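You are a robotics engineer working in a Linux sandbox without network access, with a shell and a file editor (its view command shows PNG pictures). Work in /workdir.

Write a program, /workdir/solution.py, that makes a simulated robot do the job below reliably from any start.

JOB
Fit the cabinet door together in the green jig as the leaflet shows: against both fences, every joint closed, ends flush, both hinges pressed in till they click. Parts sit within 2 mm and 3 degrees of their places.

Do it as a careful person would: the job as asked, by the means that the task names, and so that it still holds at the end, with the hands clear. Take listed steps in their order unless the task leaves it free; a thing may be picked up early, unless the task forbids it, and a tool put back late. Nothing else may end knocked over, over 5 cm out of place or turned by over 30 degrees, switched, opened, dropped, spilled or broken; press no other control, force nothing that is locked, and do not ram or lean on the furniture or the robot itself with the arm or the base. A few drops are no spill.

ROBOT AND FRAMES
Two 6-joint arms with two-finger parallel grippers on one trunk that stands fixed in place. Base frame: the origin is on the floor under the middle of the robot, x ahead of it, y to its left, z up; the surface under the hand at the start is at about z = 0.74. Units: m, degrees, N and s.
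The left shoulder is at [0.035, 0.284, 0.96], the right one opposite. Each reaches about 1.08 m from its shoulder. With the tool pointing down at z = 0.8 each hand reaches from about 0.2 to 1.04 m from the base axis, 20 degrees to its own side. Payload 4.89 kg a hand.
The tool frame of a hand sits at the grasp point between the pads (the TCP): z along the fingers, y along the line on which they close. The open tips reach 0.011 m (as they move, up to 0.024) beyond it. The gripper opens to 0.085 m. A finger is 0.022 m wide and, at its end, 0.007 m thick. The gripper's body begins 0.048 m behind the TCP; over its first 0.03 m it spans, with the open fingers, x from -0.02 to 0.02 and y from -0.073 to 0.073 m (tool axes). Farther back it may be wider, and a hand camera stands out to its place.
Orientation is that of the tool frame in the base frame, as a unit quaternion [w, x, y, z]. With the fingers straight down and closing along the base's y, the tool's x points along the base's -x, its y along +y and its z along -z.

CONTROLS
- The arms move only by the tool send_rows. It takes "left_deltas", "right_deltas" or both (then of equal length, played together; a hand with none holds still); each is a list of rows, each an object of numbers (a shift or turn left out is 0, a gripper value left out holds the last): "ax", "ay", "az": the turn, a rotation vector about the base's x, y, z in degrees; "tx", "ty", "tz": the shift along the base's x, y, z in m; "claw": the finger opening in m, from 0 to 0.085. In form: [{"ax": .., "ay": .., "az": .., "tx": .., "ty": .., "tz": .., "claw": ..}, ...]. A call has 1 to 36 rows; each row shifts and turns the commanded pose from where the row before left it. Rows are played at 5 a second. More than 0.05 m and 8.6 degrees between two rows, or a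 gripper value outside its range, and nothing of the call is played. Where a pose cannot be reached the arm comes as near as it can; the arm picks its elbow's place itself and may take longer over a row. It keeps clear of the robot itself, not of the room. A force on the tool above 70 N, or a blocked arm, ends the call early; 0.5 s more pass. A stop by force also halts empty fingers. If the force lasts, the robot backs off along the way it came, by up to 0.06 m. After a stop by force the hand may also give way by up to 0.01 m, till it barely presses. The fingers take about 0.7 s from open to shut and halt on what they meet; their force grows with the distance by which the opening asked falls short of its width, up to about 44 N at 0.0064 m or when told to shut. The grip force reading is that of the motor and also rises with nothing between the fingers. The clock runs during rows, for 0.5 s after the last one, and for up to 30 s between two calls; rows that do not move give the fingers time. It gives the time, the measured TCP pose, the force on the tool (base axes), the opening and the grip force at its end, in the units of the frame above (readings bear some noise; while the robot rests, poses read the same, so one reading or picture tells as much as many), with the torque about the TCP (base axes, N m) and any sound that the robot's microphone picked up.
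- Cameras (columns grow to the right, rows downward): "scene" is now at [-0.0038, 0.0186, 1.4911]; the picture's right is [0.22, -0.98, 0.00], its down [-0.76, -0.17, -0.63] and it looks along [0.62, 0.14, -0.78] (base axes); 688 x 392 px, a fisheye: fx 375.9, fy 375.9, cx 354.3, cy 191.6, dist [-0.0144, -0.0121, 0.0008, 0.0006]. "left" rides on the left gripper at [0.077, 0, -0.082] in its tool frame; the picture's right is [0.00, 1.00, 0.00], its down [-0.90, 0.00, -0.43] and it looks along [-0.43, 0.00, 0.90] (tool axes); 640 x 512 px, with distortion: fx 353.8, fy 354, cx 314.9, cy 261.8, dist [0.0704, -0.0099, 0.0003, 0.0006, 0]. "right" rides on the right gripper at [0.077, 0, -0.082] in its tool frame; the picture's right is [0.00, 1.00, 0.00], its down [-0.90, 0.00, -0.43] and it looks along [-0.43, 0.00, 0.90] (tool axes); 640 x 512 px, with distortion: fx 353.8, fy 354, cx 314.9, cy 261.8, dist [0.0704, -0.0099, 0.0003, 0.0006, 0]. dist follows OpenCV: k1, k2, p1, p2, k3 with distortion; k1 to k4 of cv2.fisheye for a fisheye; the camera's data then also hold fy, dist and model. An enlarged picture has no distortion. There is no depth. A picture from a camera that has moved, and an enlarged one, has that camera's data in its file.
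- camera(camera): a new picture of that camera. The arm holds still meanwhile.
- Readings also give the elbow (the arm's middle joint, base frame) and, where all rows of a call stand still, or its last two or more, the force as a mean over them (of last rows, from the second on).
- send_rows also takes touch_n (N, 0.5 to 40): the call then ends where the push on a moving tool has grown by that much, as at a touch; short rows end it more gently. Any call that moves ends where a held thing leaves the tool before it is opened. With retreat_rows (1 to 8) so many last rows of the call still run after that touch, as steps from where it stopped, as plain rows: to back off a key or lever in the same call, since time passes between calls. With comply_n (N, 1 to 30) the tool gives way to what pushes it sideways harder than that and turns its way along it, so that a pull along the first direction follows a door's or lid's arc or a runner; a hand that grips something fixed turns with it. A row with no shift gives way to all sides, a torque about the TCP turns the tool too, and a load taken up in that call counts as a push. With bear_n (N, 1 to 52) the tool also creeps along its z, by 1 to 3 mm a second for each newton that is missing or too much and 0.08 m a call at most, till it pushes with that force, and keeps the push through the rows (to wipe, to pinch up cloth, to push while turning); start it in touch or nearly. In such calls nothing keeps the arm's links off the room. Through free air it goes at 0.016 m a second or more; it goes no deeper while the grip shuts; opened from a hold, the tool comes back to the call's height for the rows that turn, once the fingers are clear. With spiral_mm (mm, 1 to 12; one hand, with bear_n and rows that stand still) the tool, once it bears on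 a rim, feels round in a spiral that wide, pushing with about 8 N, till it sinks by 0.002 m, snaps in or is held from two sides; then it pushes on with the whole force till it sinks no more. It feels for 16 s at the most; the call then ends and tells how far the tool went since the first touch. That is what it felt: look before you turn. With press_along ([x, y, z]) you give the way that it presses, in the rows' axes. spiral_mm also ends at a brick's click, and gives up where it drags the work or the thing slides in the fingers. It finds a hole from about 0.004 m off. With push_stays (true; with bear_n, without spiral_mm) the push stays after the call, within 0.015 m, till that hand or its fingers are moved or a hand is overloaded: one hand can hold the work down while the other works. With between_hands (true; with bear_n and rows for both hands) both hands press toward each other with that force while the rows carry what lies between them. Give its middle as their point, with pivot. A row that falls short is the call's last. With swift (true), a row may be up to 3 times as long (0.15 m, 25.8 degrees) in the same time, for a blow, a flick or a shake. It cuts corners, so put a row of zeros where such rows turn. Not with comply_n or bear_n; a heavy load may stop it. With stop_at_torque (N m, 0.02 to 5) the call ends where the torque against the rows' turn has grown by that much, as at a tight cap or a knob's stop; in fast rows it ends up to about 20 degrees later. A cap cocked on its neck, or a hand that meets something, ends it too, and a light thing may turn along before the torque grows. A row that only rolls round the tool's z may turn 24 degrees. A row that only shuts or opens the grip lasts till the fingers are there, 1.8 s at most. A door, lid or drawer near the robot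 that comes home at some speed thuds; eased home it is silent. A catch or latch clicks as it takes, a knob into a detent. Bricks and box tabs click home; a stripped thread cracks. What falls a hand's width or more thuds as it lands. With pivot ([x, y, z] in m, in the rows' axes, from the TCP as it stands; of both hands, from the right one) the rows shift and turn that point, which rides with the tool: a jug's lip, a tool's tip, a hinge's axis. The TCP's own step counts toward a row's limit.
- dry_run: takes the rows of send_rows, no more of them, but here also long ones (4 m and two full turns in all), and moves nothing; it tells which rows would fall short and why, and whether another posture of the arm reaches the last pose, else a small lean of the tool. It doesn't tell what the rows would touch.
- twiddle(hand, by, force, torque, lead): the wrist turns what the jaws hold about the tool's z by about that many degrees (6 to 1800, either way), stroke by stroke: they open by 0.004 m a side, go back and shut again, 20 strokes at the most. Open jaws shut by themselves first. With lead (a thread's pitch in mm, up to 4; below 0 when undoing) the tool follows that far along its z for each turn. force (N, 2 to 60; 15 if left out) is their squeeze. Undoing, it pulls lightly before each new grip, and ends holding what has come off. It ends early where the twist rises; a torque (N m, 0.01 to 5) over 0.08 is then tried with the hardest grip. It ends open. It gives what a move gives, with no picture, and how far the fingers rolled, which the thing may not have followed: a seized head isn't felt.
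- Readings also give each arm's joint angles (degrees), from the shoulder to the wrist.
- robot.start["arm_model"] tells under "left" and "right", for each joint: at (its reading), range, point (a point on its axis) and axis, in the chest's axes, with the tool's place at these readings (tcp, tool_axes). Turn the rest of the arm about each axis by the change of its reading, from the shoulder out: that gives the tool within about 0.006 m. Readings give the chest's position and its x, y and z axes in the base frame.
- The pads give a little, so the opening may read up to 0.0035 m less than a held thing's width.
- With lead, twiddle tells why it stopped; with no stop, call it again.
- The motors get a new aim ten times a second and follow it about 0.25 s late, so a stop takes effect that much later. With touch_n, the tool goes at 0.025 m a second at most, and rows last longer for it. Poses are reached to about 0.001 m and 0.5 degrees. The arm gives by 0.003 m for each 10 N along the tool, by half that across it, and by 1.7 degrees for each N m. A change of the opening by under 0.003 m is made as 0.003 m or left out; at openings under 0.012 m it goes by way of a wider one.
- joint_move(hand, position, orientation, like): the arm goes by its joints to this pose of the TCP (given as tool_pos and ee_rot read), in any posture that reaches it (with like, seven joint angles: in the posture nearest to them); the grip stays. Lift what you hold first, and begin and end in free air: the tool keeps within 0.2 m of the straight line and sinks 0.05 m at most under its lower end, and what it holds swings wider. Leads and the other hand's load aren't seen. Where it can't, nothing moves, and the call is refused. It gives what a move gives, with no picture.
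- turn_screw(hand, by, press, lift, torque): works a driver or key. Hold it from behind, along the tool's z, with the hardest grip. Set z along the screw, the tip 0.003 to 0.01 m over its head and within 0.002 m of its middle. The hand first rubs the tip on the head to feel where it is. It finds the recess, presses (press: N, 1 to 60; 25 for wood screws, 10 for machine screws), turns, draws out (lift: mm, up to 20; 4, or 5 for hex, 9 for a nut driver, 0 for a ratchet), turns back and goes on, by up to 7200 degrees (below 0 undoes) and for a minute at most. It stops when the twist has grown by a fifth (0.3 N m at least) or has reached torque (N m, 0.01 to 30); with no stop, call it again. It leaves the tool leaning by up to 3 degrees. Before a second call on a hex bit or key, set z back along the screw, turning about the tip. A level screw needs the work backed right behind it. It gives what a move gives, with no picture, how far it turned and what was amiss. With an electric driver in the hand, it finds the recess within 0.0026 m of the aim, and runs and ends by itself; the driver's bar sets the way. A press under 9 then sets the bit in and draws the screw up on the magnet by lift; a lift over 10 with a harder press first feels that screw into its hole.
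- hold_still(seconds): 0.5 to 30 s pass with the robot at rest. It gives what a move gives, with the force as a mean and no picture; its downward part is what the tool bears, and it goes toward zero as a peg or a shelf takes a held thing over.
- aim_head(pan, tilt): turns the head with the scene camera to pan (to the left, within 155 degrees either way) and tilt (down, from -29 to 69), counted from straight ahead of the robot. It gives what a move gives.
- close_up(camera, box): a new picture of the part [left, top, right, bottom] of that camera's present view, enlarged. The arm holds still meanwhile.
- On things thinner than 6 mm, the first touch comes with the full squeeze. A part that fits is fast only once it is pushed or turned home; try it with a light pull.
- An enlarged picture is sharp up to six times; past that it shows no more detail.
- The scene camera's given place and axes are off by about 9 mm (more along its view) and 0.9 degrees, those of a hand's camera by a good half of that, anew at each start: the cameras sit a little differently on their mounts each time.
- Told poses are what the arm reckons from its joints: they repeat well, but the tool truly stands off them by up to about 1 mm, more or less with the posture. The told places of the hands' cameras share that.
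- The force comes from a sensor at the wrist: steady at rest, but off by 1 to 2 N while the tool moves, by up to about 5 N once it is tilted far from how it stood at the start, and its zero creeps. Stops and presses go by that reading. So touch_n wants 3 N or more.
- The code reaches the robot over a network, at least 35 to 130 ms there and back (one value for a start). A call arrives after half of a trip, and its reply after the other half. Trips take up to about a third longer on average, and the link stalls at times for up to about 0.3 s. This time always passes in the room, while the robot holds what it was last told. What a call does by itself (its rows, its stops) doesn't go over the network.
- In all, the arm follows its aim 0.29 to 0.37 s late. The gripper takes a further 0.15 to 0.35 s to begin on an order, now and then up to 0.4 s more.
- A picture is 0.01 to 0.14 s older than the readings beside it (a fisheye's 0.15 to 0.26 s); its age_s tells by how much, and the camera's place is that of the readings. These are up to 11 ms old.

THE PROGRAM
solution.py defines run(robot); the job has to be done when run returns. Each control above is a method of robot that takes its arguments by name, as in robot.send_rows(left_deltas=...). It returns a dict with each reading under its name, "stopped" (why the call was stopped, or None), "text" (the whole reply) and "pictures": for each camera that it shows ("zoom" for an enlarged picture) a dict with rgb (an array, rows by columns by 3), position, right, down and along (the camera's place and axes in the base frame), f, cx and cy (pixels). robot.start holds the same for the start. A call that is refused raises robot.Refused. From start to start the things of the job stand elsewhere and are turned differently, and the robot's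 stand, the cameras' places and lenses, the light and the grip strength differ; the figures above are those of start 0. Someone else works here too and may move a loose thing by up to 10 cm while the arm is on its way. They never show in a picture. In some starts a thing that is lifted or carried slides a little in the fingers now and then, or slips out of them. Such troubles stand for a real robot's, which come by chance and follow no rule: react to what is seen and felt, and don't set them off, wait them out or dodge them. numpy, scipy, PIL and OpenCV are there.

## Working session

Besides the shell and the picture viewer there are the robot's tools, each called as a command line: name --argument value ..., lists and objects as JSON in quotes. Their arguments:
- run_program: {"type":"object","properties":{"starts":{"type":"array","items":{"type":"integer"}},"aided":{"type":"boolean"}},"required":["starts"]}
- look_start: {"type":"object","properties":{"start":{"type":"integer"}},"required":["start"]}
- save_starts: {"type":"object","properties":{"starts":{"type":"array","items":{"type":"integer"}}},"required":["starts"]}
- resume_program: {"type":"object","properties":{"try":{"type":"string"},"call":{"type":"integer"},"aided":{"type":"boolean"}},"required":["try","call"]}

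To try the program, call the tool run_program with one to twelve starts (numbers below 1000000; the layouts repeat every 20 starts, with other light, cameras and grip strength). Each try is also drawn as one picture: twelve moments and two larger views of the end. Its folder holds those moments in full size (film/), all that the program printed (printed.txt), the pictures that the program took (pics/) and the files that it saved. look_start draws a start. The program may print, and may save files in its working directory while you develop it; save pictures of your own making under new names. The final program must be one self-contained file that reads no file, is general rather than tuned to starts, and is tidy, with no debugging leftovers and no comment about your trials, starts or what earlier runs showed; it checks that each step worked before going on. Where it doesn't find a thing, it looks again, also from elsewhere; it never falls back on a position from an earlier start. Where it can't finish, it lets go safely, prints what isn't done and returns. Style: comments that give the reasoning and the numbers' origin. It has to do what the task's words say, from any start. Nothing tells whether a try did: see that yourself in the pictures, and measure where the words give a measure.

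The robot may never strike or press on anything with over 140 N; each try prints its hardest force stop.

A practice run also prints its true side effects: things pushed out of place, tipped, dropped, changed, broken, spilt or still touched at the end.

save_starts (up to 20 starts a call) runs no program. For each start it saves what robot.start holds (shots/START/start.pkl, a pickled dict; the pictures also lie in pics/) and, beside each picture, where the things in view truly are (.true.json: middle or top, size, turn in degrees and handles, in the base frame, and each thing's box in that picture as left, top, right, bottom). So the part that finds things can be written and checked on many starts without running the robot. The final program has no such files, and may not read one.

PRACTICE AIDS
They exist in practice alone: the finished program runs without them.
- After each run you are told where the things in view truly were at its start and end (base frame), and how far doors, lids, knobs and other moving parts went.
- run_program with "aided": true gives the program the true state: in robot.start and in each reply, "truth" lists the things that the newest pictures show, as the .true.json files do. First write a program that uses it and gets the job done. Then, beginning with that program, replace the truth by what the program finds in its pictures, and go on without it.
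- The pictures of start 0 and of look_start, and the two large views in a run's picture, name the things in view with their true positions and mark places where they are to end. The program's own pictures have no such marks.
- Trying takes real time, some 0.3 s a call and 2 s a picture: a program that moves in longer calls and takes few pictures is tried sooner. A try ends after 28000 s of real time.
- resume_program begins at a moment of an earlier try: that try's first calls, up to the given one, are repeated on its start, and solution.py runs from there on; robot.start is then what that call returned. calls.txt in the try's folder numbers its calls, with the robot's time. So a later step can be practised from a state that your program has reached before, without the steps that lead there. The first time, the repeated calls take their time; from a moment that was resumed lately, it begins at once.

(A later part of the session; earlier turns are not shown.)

```bash
cd /workdir/dev; cat p5_wood.py p8_job.py
```

```text
# ---------------------------------------------------------------------------------------------
# Stiles and rails
# ---------------------------------------------------------------------------------------------

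class FrameMember(Part):
    """One stile or rail. `landing` is the offset from its place at which it can be lowered with
    the fingers clear of fences, pads and tongues."""

    # Fingertip heights over the part's underside. Carrying, only the thin tips reach below a
    # fence's top (12 mm); sliding, they pass over fences and panels (12.4 mm).
    CARRY_TIPS, SLIDE_TIPS = 6.5 * MM, 14 * MM

    def __init__(self, bench, name, shape, place, landing, to_fence):
        # Where a stop sets the place, the picture only has to confirm it. A turn may move the ends by 1 mm.
        super().__init__(bench, name, shape, place, (MM, MM if to_fence else 0.65 * MM, np.degrees(MM / shape.radius)))
        self.to_fence = to_fence
        self.landing = shift(*np.array(landing) * MM) @ place
        self.is_stile = shape in (BORED_STILE, PLAIN_STILE)
        self.family = PLAIN_STILE if self.is_stile else MIDDLE_RAIL
        self.width = shape.size[1]

    def advance(self):
        """Looks at the part and takes the next step with it. True once it sits in its place."""
        arm, pose = self.locate()
        if self.shape is MIDDLE_RAIL and pose[:3, 0] @ arm.jig[:3, 0] < 0:
            pose = pose @ turn("z", 180)  # it fits either way round
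        if self.sits(arm, pose):
            return True
        miss = (inv(arm.jig) @ pose - self.place)[:3, 3]
        askew = norm(turn_between(arm.jig @ self.place, pose))
        slack = (self.landing - self.place)[:2, 3] - 12 * MM
        if (miss[:2] > slack).all() and (miss[:2] < 5 * MM).all() and abs(miss[2]) < 3 * MM and askew < 8:
            self.slide_home(arm, pose)
        else:
            self.carry(arm, pose)
        return False

    # Finding it

    def locate(self):
        bench = self.bench
        if not self.is_stile and PANEL not in bench.loose:
            survey_rack(bench)  # the rails have to pass it
        spots = [(0.02, 0.3)] if self.is_stile else [(-0.07, -0.36), (0.13, -0.33)]
        if self.fell_at is not None:
            spots.insert(0, apply(inv(bench.left.jig), self.fell_at)[:2])
        elif self.expected is not None:
            arm = bench.nearest_arm(self.expected[:3, 3])
            mark, pose = self.confirm(arm, self.close_look(arm, self.expected), self.expected, 0.02, range(-6, 7, 2))
            LOG('  confirm', round(mark, 2))
            if mark > 0.6:
                return arm, pose
            spots.insert(0, (inv(arm.jig) @ self.expected)[:2, 3])
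        self.expected = None
        for arm, point, view in bench.overviews(spots, 0.42):
            yaws = range(0, 180, 2 if self.is_stile else 5)
            sightings = self.detect(arm, [view], self.family, point, 0.22, yaws, 14)
            LOG('  seen', np.array([m for m, p in sightings]))
            bench.loose[self.family] = [(self.family, pose) for mark, pose in sightings if mark > 0.62]
            found = [pose for mark, pose in sightings if mark > 0.5]
            if self.fell_at is not None and norm((self.fell_at - point)[:2]) < MM:
                found = [pose for pose in found if norm((pose[:3, 3] - point)[:2]) < 0.13]
            for rough in sorted(found, key=lambda pose: self.identify(view, pose) is None):
                pose = self.inspect(arm, view, rough)
                if pose is not None:
                    return arm, pose
            if self.fell_at is not None and norm(self.fell_at - point) < 0.25:
                self.lay_flat(arm, view)
        raise Missing(self.name)

    def detect(self, arm, views, shape, centre, radius, yaws, count):
        """Sightings on the table or on the board; after a fall, also on top of the door."""
        def possible(pose):
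            x, y, z = apply(inv(arm.jig), pose[:3, 3])
            off_board = max(abs(x + 0.005) - 0.14, abs(y) - 0.185)
            return ((off_board > -0.02 if z < -6 * MM else off_board < 0.02)
                    and all(apart(pose, place) > 0.015 for _, place in built))

        built = self.bench.built(arm)
        levels = [-BOARD_HEIGHT, 0] + [THICKNESS] * (self.fell_at is not None)
        return detect(views, shape, [shift(z=arm.jig[2, 3] + level) for level in levels], centre, radius, yaws, built,
                      count, possible)

    def close_look(self, arm, pose):
        top = apply(pose, [0, 0, THICKNESS])
        if self.is_stile:
            # Seen from this high, both ends show past the fingers however the hand is turned.
            return self.bench.look(arm, top, 0.34)
        return self.bench.look(arm, top, 0.26, size=0.2)

    def identify(self, view, pose):
        """The pose with the groove on its -y side if this is the kind of part wanted, else None."""
        poses = [pose, pose @ turn("z", 180)]
        if self.is_stile:
            marks = []
            for option in poses:
                places, strengths = support([view], BORED_STILE, option)
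                rims = strengths[(np.abs(places[:, :2]) < [0.15, 0.026]).all(1)]
                marks.append(rims.mean() if len(rims) else 0.0)
            LOG('  bores', np.array(marks))
            return poses[int(np.argmax(marks))] if (max(marks) > 0.5) == (self.shape is BORED_STILE) else None
        grooved = rail_grooves(view, pose)
        LOG('  grooves', grooved)
        if grooved is None or sum(grooved) != (2 if self.shape is MIDDLE_RAIL else 1):
            return None
        return poses[0] if grooved[0] else poses[1]

    def inspect(self, arm, overview, rough):
        view = self.close_look(arm, rough)
        built = self.bench.built(arm)
        # Together the two pictures tell its level; the near one alone places it more exactly.
        sightings = self.detect(arm, [overview, view], self.family, rough[:3, 3], 0.025, yaw_of(rough) + np.arange(-6, 7, 2), 3)
        pose = fit([view], self.family, sightings[0][1] if sightings else rough, others=built)
        mark = belief([view], self.family, pose, built)
        LOG('  inspect', pose[:3, 3] * 1e3, round(yaw_of(pose), 1), round(mark, 2))
        if self.fell_at is not None or mark < 0.7:
            # It may lie propped on something, and only more pictures give its height and slope.
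            views = [view] + self.bench.stereo(arm, pose[:3, 3], 0.3)
            slanted = [fit(views, self.family, nudged(pose, [0, 0, z, *pitch * pose[:3, 1]]), ANY_WAY,
                           reaches=np.array([8, 6, 4, 3, 2, 2]) * MM)
                       for z in (0, -0.01, 0.01) for pitch in (0, -7, 7)]
            mark, slanted = likeliest(views, self.family, slanted, built)
            # Within the errors of that measurement, the level rest is the more exact answer.
            pose = pose if tilt_of(slanted) < 1.7 and apart(slanted, pose) < 4 * MM else slanted
            LOG('  slanted', round(mark, 2), TRUE(pose, self.shape.name, self.shape.middle * [0, 0, 0] + [0, 0, .0095]))
        pose = self.identify(view, pose) if mark > 0.55 else None
        if pose is not None and self.shape is PLAIN_STILE:
            # From above both edges of this stile look alike, so each is looked at from its side.
            bands = [banding(self.bench.look(arm, apply(pose, [0, side * 0.028, 0.01]), 0.29,
                                             -side * 0.8 * pose[:3, 1] - [0, 0, 1], size=0.14), pose, side)
                     for side in (-1, 1)]
            LOG('  bands', np.array(bands))
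            if max(bands) < 1.8 * min(bands):
                return None
            pose = pose if bands[0] > bands[1] else pose @ turn("z", 180)
        return pose

    # Moving it

    def grasps(self, tips):
        """Grasps across the part in its own frame, the most upright and central ones first."""
        alongs = (0, -0.02, 0.02, -0.04, 0.04) if self.is_stile else (0, -0.015, 0.015, -0.03, 0.03)
        options = itertools.product(alongs, range(-40, 41, 10), (0, -6, 6, -12, 12))
        for cost, along, lean, roll in sorted((np.abs(option) @ (700, 1, 5), *option) for option in options):
            yield cost, [at_tips([along, 0, tips], self.width - 2 * MM, yaw, lean, roll) for yaw in (0, 180)]

    def workable(self, arm, tool, opening, obstacles, margin):
        return (arm.reaches(tool) and arm.reaches(shift(z=0.035) @ tool)
                and clearance(tool, opening, obstacles) > margin)

    def plan_carry(self, arm, pose):
        """A grasp and a destination for it: the landing spot, or, where this arm cannot get the
        part there, the free strip along the jig's front, which both arms reach."""
        bench = self.bench
        around, at_jig = bench.obstacles(arm, pose), [(FENCES, arm.jig)] + bench.built(arm)
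        landings = [self.landing] + [self.landing @ turn("z", 180)] * (self.shape is MIDDLE_RAIL)
        relays = [shift(-0.112, -0.012) @ turn("z", yaw) for yaw in (yaw_of(self.place) if self.is_stile else 90,
                                                                    -90, 90)]
        for margin, limit, goals in ((2 * MM, 30, landings), (2 * MM, 30, relays), (2 * MM, 200, landings),
                                     (2 * MM, 200, relays), (-1.0, 200, landings), (-1.0, 200, relays)):
            if goals is relays and apart(arm.jig @ relays[0], pose) < 0.02:
                continue
            for cost, pair in self.grasps(self.CARRY_TIPS):
                plans = [(grasp, arm.jig @ goal) for grasp in pair
                         if cost <= limit and self.workable(arm, pose @ grasp, self.width + 10 * MM, around, margin)
                         for goal in goals
                         if self.workable(arm, arm.jig @ goal @ grasp, self.width + 4 * MM, at_jig, 0.0)]
                if plans:
                    LOG('  plan', cost, margin, goals is relays)
                    return min(plans, key=lambda plan: arm.rolling(pose @ plan[0], plan[1] @ plan[0]))
        raise Trouble(f"the {self.name} lies out of reach")

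    def carry(self, arm, pose):
        bench = self.bench
        grasp, goal = self.plan_carry(arm, pose)
        self.expected = pose
        arm.travel(shift(z=0.035) @ pose @ grasp, bench.safe_height(arm), claw=self.width + 10 * MM)
        # A last look from between the fingers: someone may have moved it meanwhile.
        view = arm.view()
        seen = fit([view], self.shape, pose, others=bench.built(arm))
        LOG('  last look', (seen - pose)[:3, 3] * 1e3, round(belief([view], self.shape, seen, bench.built(arm)), 2))
        if belief([view], self.shape, seen, bench.built(arm)) < 0.6:
            raise Trouble(f"the {self.name} is no longer where it was")
        self.take(arm, seen @ grasp, squeeze=8 * MM)
        grasp = inv(seen) @ arm.pose
        bench.pick_up(arm, seen)
        way = [seen, goal]
        if self.is_stile:
            # A stile is turned over the jig's left half, away from leaflet, rack and hinges.
            places = [apply(inv(arm.jig), end[:3, 3]).clip([-0.1, 0.02, -1], [0, 0.18, 1]) for end in way]
            way[1:1] = [shift(*apply(arm.jig, place) - end[:3, 3]) @ end for place, end in zip(places, way)]
        level = max(bench.clear_level(arm, way, 0.05 if self.is_stile else self.shape.radius), seen[2, 3] + 0.015)
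        LOG('  level', round(level - bench.table(arm), 3))
        above = shift(z=0.022) @ goal @ grasp
        arm.move(*(arm.raised(part @ grasp, level + grasp[2, 3]) for part in way), above, pace=STEADY)
        LOG(arm.view() and TRUE(arm.pose @ inv(grasp), self.shape.name, (0, 0, .0095)))
        arm.settle(above)
        arm.feel([0, 0, -0.028], 4, step=3 * MM)
        LOG('  down', (arm.pose - goal @ grasp)[:3, 3] * 1e3)
        self.expected, self.fell_at = goal, None
        bench.let_go(arm, self.width + 4 * MM)

    def lay_flat(self, arm, view):
        """If the part has fallen on its narrow side, tips it over with a fingertip."""
        bench = self.bench
        shape = STILE_ON_EDGE if self.is_stile else RAIL_ON_EDGE
        mark, pose = next(iter(self.detect(arm, [view], shape, self.fell_at, 0.14, range(0, 180, 3), 6)), (0, None))
        LOG('  on edge', round(mark, 2), pose is not None and (pose[:3, 3], yaw_of(pose)))
        if mark < 0.5:
            return
        obstacles = bench.obstacles(arm, pose)[1:]
        sides = sorted((pose, pose @ turn("z", 180)), key=lambda side: -min(
            thing.distance(place, apply(side @ shift(y=0.04), shape.points)).min() for thing, place in obstacles))
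        if self.shape is BORED_STILE:
            # The face that is pushed comes to lie on top, so it has to be the one with the bores.
            face = sides[0] @ shift(0, THICKNESS / 2, self.width / 2) @ turn("x", 90)
            if self.identify(bench.look(arm, face[:3, 3], 0.32, DOWN - 0.8 * face[:3, 2]), face) is None:
                sides.reverse()
        for yaw in (0, 180):
            start, end = (sides[0] @ at_tips([0, y, self.width - 8 * MM], 0.0, yaw) for y in (-0.026, 0.012))
            if arm.slides(start, end):
                arm.travel(shift(z=0.03) @ start, bench.safe_height(arm), claw=0.0)
                arm.move(start, end, pace=GENTLE)
                raise Trouble(f"the {self.name} stood on its edge")

    def take(self, arm, tool, squeeze):
        if arm.move(tool, pace=GENTLE, touch_n=6):
            raise Trouble(f"something is in the way of the fingers at the {self.name}")
        arm.settle(tool)
        arm.grip(self.width - squeeze)
        LOG('  took', arm.opening, arm.force, (arm.pose - tool)[:3, 3] * 1e3)
        # The pads give by less than half of the squeeze; empty fingers go all the way.
        if not -0.6 * squeeze < arm.opening - self.width < 3 * MM:
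            raise Trouble(f"the fingers missed the {self.name}")

    def slide_home(self, arm, pose):
        """Holds the part by its top lip and slides it sideways, then towards the long fence."""
        bench = self.bench
        goal = self.aim(arm, pose)
        at_jig = [(FENCES, arm.jig)] + [thing for thing in bench.built(arm) if thing[0] is not PANEL]
        # Once the rails are in, a stile can only be taken beside the panels.
        alongs = (0, 0.06, -0.06, 0.045, -0.045, 0.075, -0.075) if self.is_stile else (0, 0.03, -0.03)
        yaws = sorted((0, 180), key=lambda yaw: arm.rolling(*(part @ pointing_down(yaw) for part in (pose, goal))))
        grasps = [at_tips([along, 0, self.SLIDE_TIPS], self.width - MM, yaw, lean)
                  for lean in (0, 10, -10, 20, -20) for along in alongs for yaw in yaws]
        grasp = next((grasp for grasp in grasps if arm.slides(pose @ grasp, goal @ grasp)
                      and all(self.workable(arm, part @ grasp, self.width + 8 * MM, at_jig, MM)
                              for part in (pose, goal))), None)
        if grasp is None:
            raise Trouble(f"the {self.name}'s place is out of reach")
        self.expected, self.fell_at = pose, None
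        arm.travel(shift(z=0.012) @ pose @ grasp, bench.safe_height(arm), claw=self.width + 8 * MM)
        self.take(arm, pose @ grasp, squeeze=4 * MM)
        # Aiming a millimetre too low presses the part flat on the board with some 2 N.
        arm.send([{"tz": -1.2 * MM}])
        ahead, left = arm.jig[:3, 0], arm.jig[:3, 1]

        def lacking(direction):
            return ((goal @ grasp)[:3, 3] - arm.pose[:3, 3]) @ direction

        def reached():
            return shift(*-sum(way * max(lacking(way), 0) for way in (ahead, left))) @ arm.jig @ self.place

        arm.send([{"az": float(turn_between(arm.pose, goal @ grasp)[2])}])
        arm.feel(left * (lacking(left) + 3 * MM * self.to_fence), 12, step=4 * MM)
        LOG('  sideways', round(lacking(left) * 1e3, 1), arm.force)
        if lacking(left) > 2 * MM:
            self.expected = reached()
            raise Trouble(f"the {self.name} caught on its way sideways")
        # Aiming 6 mm too far presses with some 15 N; a joint that has resisted gets twice that.
        firmness = 2 if self.slides > 2 and (goal - pose)[:3, 3] @ ahead > 1.5 * MM else 1
        arm.feel(ahead * (lacking(ahead) + 6 * MM * firmness), 18 * firmness, step=4 * MM)
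        LOG('  ahead', round(lacking(ahead) * 1e3, 1), round(lacking(left) * 1e3, 1), arm.force)
        self.expected = reached()
        if norm(arm.force) > 7:
            arm.relax()
        bench.let_go(arm, self.width + 8 * MM)


# ---------------------------------------------------------------------------------------------
# The job
# ---------------------------------------------------------------------------------------------

def leaflet(bench):
    """The parts in the leaflet's order. Their places follow from the fences and their sizes."""
    return [FrameMember(bench, "bored stile", BORED_STILE, shift(0.087) @ turn("z", -90), (-12.5, -12), True),
            FrameMember(bench, "first end rail", END_RAIL, shift(0, 0.14), (-30, -12.5), True),
            Panel(bench, "first panel", 0.07),
            FrameMember(bench, "middle rail", MIDDLE_RAIL, shift(), (-86, -12.5), False),
            Panel(bench, "second panel", -0.07),
            FrameMember(bench, "second end rail", END_RAIL, shift(0, -0.14) @ turn("z", 180), (-86, -13), False),
            FrameMember(bench, "plain stile", PLAIN_STILE, shift(-0.087) @ turn("z", 90), (-24, -12), True),
            Hinge(bench, "first hinge", -0.1),
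            Hinge(bench, "second hinge", 0.1)]


def complete(bench, part):
    """Works on a part till it is seen in its place. Three rounds do when nothing goes wrong."""
    if part in bench.fitted:
        bench.fitted.remove(part)
    searches, troubled = 0, False
    for _ in range(20):
        SAVE(bench, part)
        try:
            if troubled:
                bench.recover()
            troubled = False
            if part.advance():
                bench.fitted.append(part)
                return
        except Trouble as trouble:
            print(f"{part.name}: {trouble}")
            LOG('TROUBLE', trouble)
            troubled = True
            if isinstance(trouble, Dropped):
                part.fell_at = trouble.point
            searches += isinstance(trouble, Missing)
            if searches == 2:
                raise
    raise Trouble(f"the {part.name} could not be fitted")


def with_checks(parts):
    """The parts in order, with two rounds in which earlier ones are checked and set right: before
    the plain stile hides the panels' last edges, and after the hinges have been pressed in."""
    return parts[:6] + parts[:5] + parts[6:] + [part for part in parts if isinstance(part, FrameMember)]


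def run(robot):
    bench = Bench(robot)
    parts = leaflet(bench)
    try:
        bench.find_jig()
        for part in with_checks(parts):
            complete(bench, part)
        print("The door is together.")
    except (Trouble, robot.Refused) as trouble:
        left_over = ", ".join(part.name for part in parts if part not in bench.fitted)
        print(f"Stopping because {trouble}. Not fitted: {left_over}.")
    finally:
        bench.withdraw()
```

```bash
cd /workdir/dev; cat p6_panel.py
```

```text
# ---------------------------------------------------------------------------------------------
# Panels
# ---------------------------------------------------------------------------------------------

def survey_rack(bench):
    """Notes the rack and its panels as obstacles. Gives the arm that looked and the pose of the
    nearer panel, or None if no panel stands there."""
    for arm, point, view in bench.overviews([(0.12, -0.32)], 0.42):
        rest = [shift(z=bench.table(arm)) @ IN_RACK]
        mark, rough = detect([view], PANEL, rest, point, 0.18, range(0, 180, 4), bench.built(arm))[0]
        if mark < 0.35:
            continue
        views = [view, bench.look(arm, rough[:3, 3], 0.3, (0.5, 0, -1), size=0.3)]
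        found = detect(views, PANEL, rest, rough[:3, 3], 0.09, yaw_of(rough) + np.arange(-8, 9, 2), count=10)
        LOG('  rack', round(mark, 2), np.array([m for m, p in found]))
        poses = sorted((pose for mark, pose in found[:2] if mark > 0.42), key=lambda pose: norm(pose[:3, 3] - arm.base))
        if poses:
            bench.loose[PANEL] = [(PANEL, pose) for pose in poses]
            if len(poses) == 2:
                middle = (poses[0] + poses[1])[:2, 3] / 2
                bench.loose[RACK] = [(RACK, shift(*middle, bench.table(arm)) @ turn("z", yaw_of(poses[0])))]
            return arm, poses[0]
    return None


class Panel(Part):
    """One panel. It is wider than the jaws open, so it is taken by its faces, stood on its
    lower edge beside its pad, let down on one finger, and then slid under the fingertips."""

    # Its edges go 8 and 9 mm into the grooves; lying 14 mm short, it is clear of them and its
    # middle is still well over the pad.
    LANDING = shift(-14 * MM, -14 * MM)
    TWO_HAND_LANDING = shift(-14 * MM, -32 * MM)  # with room for a finger beside the rail
    SHOVE = 16 * MM
    BITE = 22 * MM  # how far the fingers reach over the top edge
    SPREAD = 0.03
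    SLANT = 35  # the hand's lean from upright: steep enough for the edge to slide down the pad

    def __init__(self, bench, name, y):
        super().__init__(bench, name, PANEL, shift(0, y, PAD_HEIGHT), (0.7 * MM, 0.7 * MM, 1.2))

    def advance(self):
        """Looks at the panel and takes the next step with it. True once it sits in its place."""
        bench = self.bench
        arm, pose = self.locate()
        # It fits either side up and either way round.
        middle = pose @ shift(z=3 * MM)
        pose = min((middle @ flip @ shift(z=-3 * MM) for flip in (np.eye(4), *(turn(axis, 180) for axis in "xyz"))),
                   key=lambda option: (tilt_of(option) > 91, norm(turn_between(option, arm.jig))))
        if self.sits(arm, pose):
            return True
        miss = (inv(arm.jig) @ pose - self.place)[:3, 3]
        askew = turn_between(arm.jig, pose)[2]
        # Propped on the frame, one of its corners would be 12.6 mm above the pad.
        under_lips = apply(inv(arm.jig @ self.place) @ pose, PANEL.skeleton)[:, 2].max() < 15.5 * MM
        if (np.abs(miss[:2]) < [0.06, 0.055]).all() and under_lips and abs(askew) < 35:
            self.slide_home(arm, pose)
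        elif tilt_of(pose) > 14 and (plan := self.plan_fetch(arm, pose)):
            self.fetch(arm, pose, *plan)
        else:
            self.expected, self.fell_at = None, pose[:3, 3]
            self.fell_at = bring_back(bench, pose, arm.jig @ self.TWO_HAND_LANDING @ self.place)[:3, 3]
        return False

    # Finding it

    def locate(self):
        bench = self.bench
        if self.fell_at is None and self.expected is not None:
            arm = bench.nearest_arm(self.expected[:3, 3])
            view = bench.look(arm, self.expected[:3, 3], 0.26, size=0.22)
            mark, pose = self.confirm(arm, view, self.expected, 0.03, range(-15, 16, 3))
            LOG('  on pad', round(mark, 2))
            if mark > 0.75:
                return arm, pose
            self.fell_at = self.expected[:3, 3]
        if self.fell_at is None and (racked := survey_rack(bench)):
            return racked
        spots = [] if self.fell_at is None else [apply(inv(bench.left.jig), self.fell_at)[:2]]
        for arm, point, view in bench.overviews(spots, 0.42):
            pose = self.find_fallen(arm, point, view)
            if pose is not None:
                self.fell_at = pose[:3, 3]
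                return arm, pose
        raise Missing(self.name)

    def find_fallen(self, arm, point, view):
        """The panel's pose if it lies, leans or stands anywhere in this picture; else None."""
        bench = self.bench
        table = bench.table(arm)
        others = bench.built(arm) + bench.loose.get(PANEL, [])
        known = [pose for shape, pose in others if shape is PANEL]
        rests = [shift(z=table + level * MM) for level in (0, 12, 18.4, 32)] + [shift(z=table) @ IN_RACK]

        def best(views, centre, radius):
            poses = search(views, PANEL, rests, centre, radius, range(0, 180, 5), 4 * MM, 6)
            poses += [pose for view in views for pose in red_sheets(view, known)]
            poses = [fit(views, PANEL, pose, ANY_WAY, others, np.array([10, 8, 6, 4, 3, 2, 1.5]) * MM) for pose in poses
                     if norm((pose[:3, 3] - centre)[:2]) < 1.5 * radius and -0.04 < pose[2, 3] - table < 0.13]
            return likeliest(views, PANEL, poses, others)

        mark, pose = best([view], point, 0.2)
        LOG('  fallen rough', round(mark, 2), pose[:3, 3])
        if mark < 0.3:
            return None
        views = [view] + bench.stereo(arm, pose[:3, 3], 0.31)
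        mark, pose = best(views, pose[:3, 3], 0.08)
        LOG('  fallen', round(mark, 2))
        return pose if mark > 0.42 else None

    # Moving it

    def plan_fetch(self, arm, pose):
        """The hand's pose on the panel, and how the panel is then let down: the frame of the
        edge that it stands on, its length from there, and the hand's yaw and lean on it."""
        bench = self.bench
        around, at_jig = bench.obstacles(arm, pose), [(BOARD, arm.jig), (FENCES, arm.jig)] + bench.built(arm)
        options = []
        for quarter, along, yaw, lean, roll in itertools.product(
                range(4), (0, -0.02, 0.02), (0, 180), range(-50, 51, 10), (0, -8, 8, -16, 16, -24, 24)):
            length = PANEL.size[1 - quarter % 2]
            edge = pose @ shift(z=3 * MM) @ turn("z", 90 * quarter) @ turn("x", -90) @ shift(z=length / 2)
            tool = edge @ turn("x", roll) @ turn("z", yaw) @ at_tips([along, 0, -self.BITE], 6 * MM, 0, lean)
            if lean_of(tool) < 66:
                cost = lean_of(tool) + abs(lean) + 5 * abs(roll) + 1000 * abs(along) + 0.02 * arm.rolling(tool, shift(z=0.2) @ arm.jig @ pointing_down())
                options.append((cost, tool, length, along, lean))
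        for _, tool, length, along, lean in sorted(options, key=lambda option: option[0]):
            if not (arm.reaches(tool) and arm.reaches(shift(z=0.035) @ tool) and clearance(tool, self.SPREAD, around) > MM):
                continue
            # Its lower edge is stood on the pad, 5 mm from the pad's far side.
            foot = (arm.jig @ self.LANDING @ self.place @ turn("z", 0 if length < 0.12 else -90)
                    @ shift(y=length / 2 - self.SHOVE))
            for yaw in (0, 180):
                hold = functools.partial(self.hold, foot, length, along, yaw, lean)
                leaning, flat = hold(90 - self.SLANT, self.BITE, 6 * MM), hold(0, 0, 0.04)
                if arm.slides(shift(z=0.03) @ leaning, flat) and clearance(flat, 0.04, at_jig) > 0:
                    LOG('  plan', round(lean_of(tool)), length, along, lean, yaw)
                    return tool, hold
        return None

    def hold(self, foot, length, along, yaw, lean, angle, overlap, opening, shove=0.0):
        """The hand's pose when the panel stands at an angle to its pad, shoved on by so much,
        and its top edge lies on the lower finger, `overlap` from the tip."""
        edge = apply(shift(y=shove) @ turn("x", -angle), [0, -length, 0])
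        return (foot @ shift(*edge) @ turn("x", self.SLANT) @ shift(y=opening / 2) @ turn("z", yaw)
                @ at_tips([along, 0, -overlap], opening, 0, lean))

    def fetch(self, arm, pose, tool, hold):
        bench = self.bench
        arm.travel(tool @ shift(z=-0.035), bench.safe_height(arm), claw=self.SPREAD)
        view = arm.view()
        mark = support([view], PANEL, fit([view], PANEL, pose, reaches=(3 * MM, 2 * MM)))[1].mean()
        LOG('  last look', round(mark, 2))
        if mark < 0.3:
            raise Trouble(f"the {self.name} is no longer where it was")
        if arm.move(tool, pace=GENTLE, touch_n=5):
            raise Trouble("something is in the way of the fingers at the panel")
        arm.settle(tool)
        arm.grip(0.0)
        LOG('  took', arm.opening, arm.force)
        if arm.opening < 1.5 * MM:
            raise Trouble("the fingers missed the panel")
        bench.pick_up(arm, pose)
        arm.move(shift(z=0.032) @ arm.pose, pace=GENTLE)
        leaning = hold(90 - self.SLANT, self.BITE, 6 * MM)
        hang = np.abs(apply(inv(tool) @ pose, PANEL.skeleton)[:, 2]).max() + 5 * MM
        arm.travel(shift(z=0.02) @ leaning, bench.clear_level(arm, [pose, leaning], 0.08) + hang, pace=STEADY)
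        LOG(arm.view() and TRUE(arm.pose @ inv(tool) @ pose, 'door panel', (0, 0, .003)))
        arm.feel([0, 0, -0.03], 3, step=3 * MM)
        LOG('  down', (arm.pose - leaning)[:3, 3] * 1e3, arm.opening, arm.force)
        self.expected, self.fell_at = arm.jig @ self.LANDING @ self.place, None
        self.let_down(arm, hold)

    def let_down(self, arm, hold):
        """Opens, and lowers the finger under the panel along the arc of the panel's top edge,
        drawing it out so that the edge leaves the fingertip just as the panel lies flat. Once it
        is too flat to slide off the pad by itself, the finger shoves it on to its landing spot."""
        arm.grip(0.02)
        arm.loaded = False
        arc = ((44, 16, 0), (35, 15, 0), (26, 13, 0), (18, 11, 0), (11, 9, 0), (7, 7, 0.5), (3, 4, 1), (0, 0, 1),
               (0, 0, 0.4))
        stops = [hold(angle, overlap * MM, 0.04, share * self.SHOVE) for angle, overlap, share in arc]
        arm.move(*stops, pace=GENTLE, claw=0.04)
        arm.move(shift(z=0.04) @ stops[-1], pace=STEADY)

    def slide_home(self, arm, pose):
        """Drags the panel to its place: it has 2 mm of play each way, so no stop marks that."""
        goal = self.aim(arm, pose)
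        level = shift(*pose[:2, 3], goal[2, 3]) @ turn("z", yaw_of(pose))
        way = [level, nudged(level, np.r_[0, 0, 0, turn_between(level, goal)]), goal]
        if norm(turn_between(level, goal)) > 4:
            way[1] = arm.jig @ self.LANDING @ self.place  # its corners turn clear of the frame
        # Pressed over the pad, a panel that hangs down from it comes level.
        offset = (inv(goal) @ level)[:2, 3].clip([-0.012, -0.018], [0.012, 0.018])
        point = apply(inv(level) @ goal, [*offset, 6 * MM])
        grasps = [grasp for grasp in (at_tips(point, DRAG_OPENING, yaw) for yaw in (-90, 90))
                  if arm.slides(level @ grasp, goal @ grasp)]
        if not grasps:
            raise Trouble(f"the {self.name}'s place is out of reach")
        grasp = min(grasps, key=lambda grasp: arm.rolling(level @ grasp))
        self.expected, self.fell_at = arm.jig @ self.place, None
        self.bench.drag(arm, [stop @ grasp for stop in way], free=-arm.jig[:3, 0] - 0.5 * arm.jig[:3, 1])


def bring_back(bench, pose, landing):
    """Moves a panel that lies flat somewhere towards its landing, and tells where it went.

    No jaw gets under it, so it is carried between a fingertip of each hand. If the hands cannot
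    turn it all the way, they turn it part way; if they cannot take it, it is first dragged clear.
    """
    around = bench.obstacles(bench.right, pose)
    here = shift(*pose[:2, 3], bench.table(bench.right)) @ turn("z", yaw_of(pose))
    ends = [landing, landing @ turn("z", 180)]
    halfway = sorted((here @ turn("z", angle) for angle in range(-90, 91, 10) if abs(angle) > 10),
                     key=lambda goal: -abs(goal[:3, 0] @ landing[:3, 0]))
    for goal, quarter in itertools.product(ends + halfway, range(4)):
        pinch = Pinch(bench, pose, quarter)
        if pinch.plan(goal, around):
            pinch.carry()
            return goal
    steps = [shift(x, y) @ pose for x, y in itertools.product((-0.04, 0, 0.04), repeat=2) if x or y]
    sides = [thing for thing in around if thing[0] is not BOARD]
    goal = max(steps, key=lambda step: min(0.025, *(shape.distance(place, apply(step, PANEL.points)).min()
                                                    for shape, place in sides)) - 0.2 * norm(step[:3, 3] - bench.left.base))
    arm = bench.nearest_arm(pose[:3, 3])
    bench.use(arm)
    for lean, yaw in itertools.product((0, 15, 30, 45), (0, -45, 45)):
        start, end = (at_tips(apply(stop, [0, 0, 6 * MM]), DRAG_OPENING, yaw, lean) for stop in (pose, goal))
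        if arm.slides(shift(z=0.035) @ start, end) and clearance(start, DRAG_OPENING, around) > 0:
            LOG('  drag clear', (goal - pose)[:2, 3])
            bench.drag(arm, [start, end])
            return goal
    raise Trouble("the fallen panel is out of reach")


class Pinch:
    """Both hands holding a flat panel between them, each with one slanting fingertip on an edge."""

    OPENING, SLANT = 0.036, 22  # the other finger then stays well above the panel
    GAP, SQUEEZE = 5 * MM, 4 * MM  # each side; the arms' give turns the squeeze into some 10 N

    def __init__(self, bench, pose, quarter):
        self.bench, self.pose = bench, pose
        self.arms = bench.left, bench.right
        self.edges = [turn("z", 90 * quarter + half) @ shift(y=-PANEL.size[1 - quarter % 2] / 2) for half in (180, 0)]
        self.yaws, self.way = None, None

    def tools(self, pose, gap):
        """Each hand's pose, as its own arm reckons it. The tips meet the edges 3.7 mm up, which
        keeps their backs off the ground."""
        return [arm.jig @ inv(self.bench.working.jig) @ pose @ edge @ shift(0, -gap, 3.7 * MM) @ turn("x", self.SLANT)
                @ at_tips([0, self.OPENING / 2, 0], self.OPENING, yaw)
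                for arm, edge, yaw in zip(self.arms, self.edges, self.yaws)]

    def possible(self, pose):
        tools = self.tools(pose, 0.0)
        if not all(arm.reaches(tool) for arm, tool in zip(self.arms, tools)):
            return False
        limbs = [np.vstack([arm.posture(tool)[1], apply(tool, [[0, 0, -0.12]])]) for arm, tool in zip(self.arms, tools)]
        left, right = (np.linspace(limb[:-1], limb[1:], 6).reshape(-1, 3) for limb in limbs)
        return norm(left[:, None] - right, axis=2).min() > 0.17

    def plan(self, goal, obstacles):
        """Whether the hands can take the panel from where it lies to the goal."""
        level = max(self.bench.clear_level(self.arms[1], [self.pose, goal], 0.1), self.pose[2, 3] + 0.025)
        stops = [self.pose] + [shift(z=level - end[2, 3]) @ end for end in (self.pose, goal)]
        self.way = [self.pose]
        for start, end in zip(stops, stops[1:]):
            count = int(duration(start, end, GENTLE)) + 1
            self.way += [nudged(start, change(start, end) * (k + 1) / count) for k in range(count)]
        self.drop = level - goal[2, 3]
        for self.yaws in ((180, 0), (0, 0), (180, 180), (0, 180)):
            if (all(map(self.possible, self.way[::-3] + [self.pose, goal]))
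                    and all(arm.slides(a, b) and clearance(a, self.OPENING, obstacles) > -2.5 * MM for arm, a, b in zip(
                        self.arms, self.tools(self.pose, self.GAP), self.tools(goal, 0.0)))):
                LOG('  pinch', goal[:3, 3], round(yaw_of(goal)), self.yaws, round(level, 3))
                return True
        return False

    def play(self, stops, **options):
        """Moves both hands through pairs of poses."""
        left, right = ([row(a, b) for a, b in zip(poses, poses[1:])] + [{}] for poses in zip(*stops))
        return self.arms[0].send(left, right, **options)

    def carry(self):
        bench = self.bench
        wide, tight = self.tools(self.pose, self.GAP), self.tools(self.pose, -self.SQUEEZE)
        for arm, tool in sorted(zip(self.arms, wide), key=lambda pair: pair[0] is not bench.working):
            arm.travel(shift(z=0.015) @ tool, bench.safe_height(arm), claw=self.OPENING)
            # An edge within the pictures' error of the ground is taken to rest on it.
            grounded = clearance(shift(z=-4 * MM) @ tool, self.OPENING, [(BOARD, arm.jig)]) < 0
            if arm.feel([0, 0, -0.021 if grounded else -0.015], 3):
                arm.send([{"tz": 1.2 * MM}])
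            LOG('  pinch down', grounded, (arm.pose - tool)[:3, 3] * 1e3)
        try:
            self.play([wide, self.tools(self.pose, 0.0), tight])
            LOG('  squeezed', [arm.force for arm in self.arms])
            self.play([self.tools(pose, -self.SQUEEZE) for pose in self.way])
            LOG('  carried', [arm.force for arm in self.arms])
            end = self.way[-1]
            self.play([self.tools(shift(z=-depth) @ end, 0.0) for depth in np.linspace(0, self.drop, 12)], touch_n=5)
            LOG('  lowered', [arm.force for arm in self.arms], (self.arms[1].pose - self.tools(end, 0)[1])[2, 3] + self.drop)
            self.play([self.tools(shift(z=lift) @ end, gap) for lift, gap in ((0, -self.SQUEEZE), (0, 3 * MM), (0, 3 * MM),
                                                                            (0.03, 3 * MM), (0.06, 0.02))])
        finally:
            bench.park(bench.other(bench.working))
```

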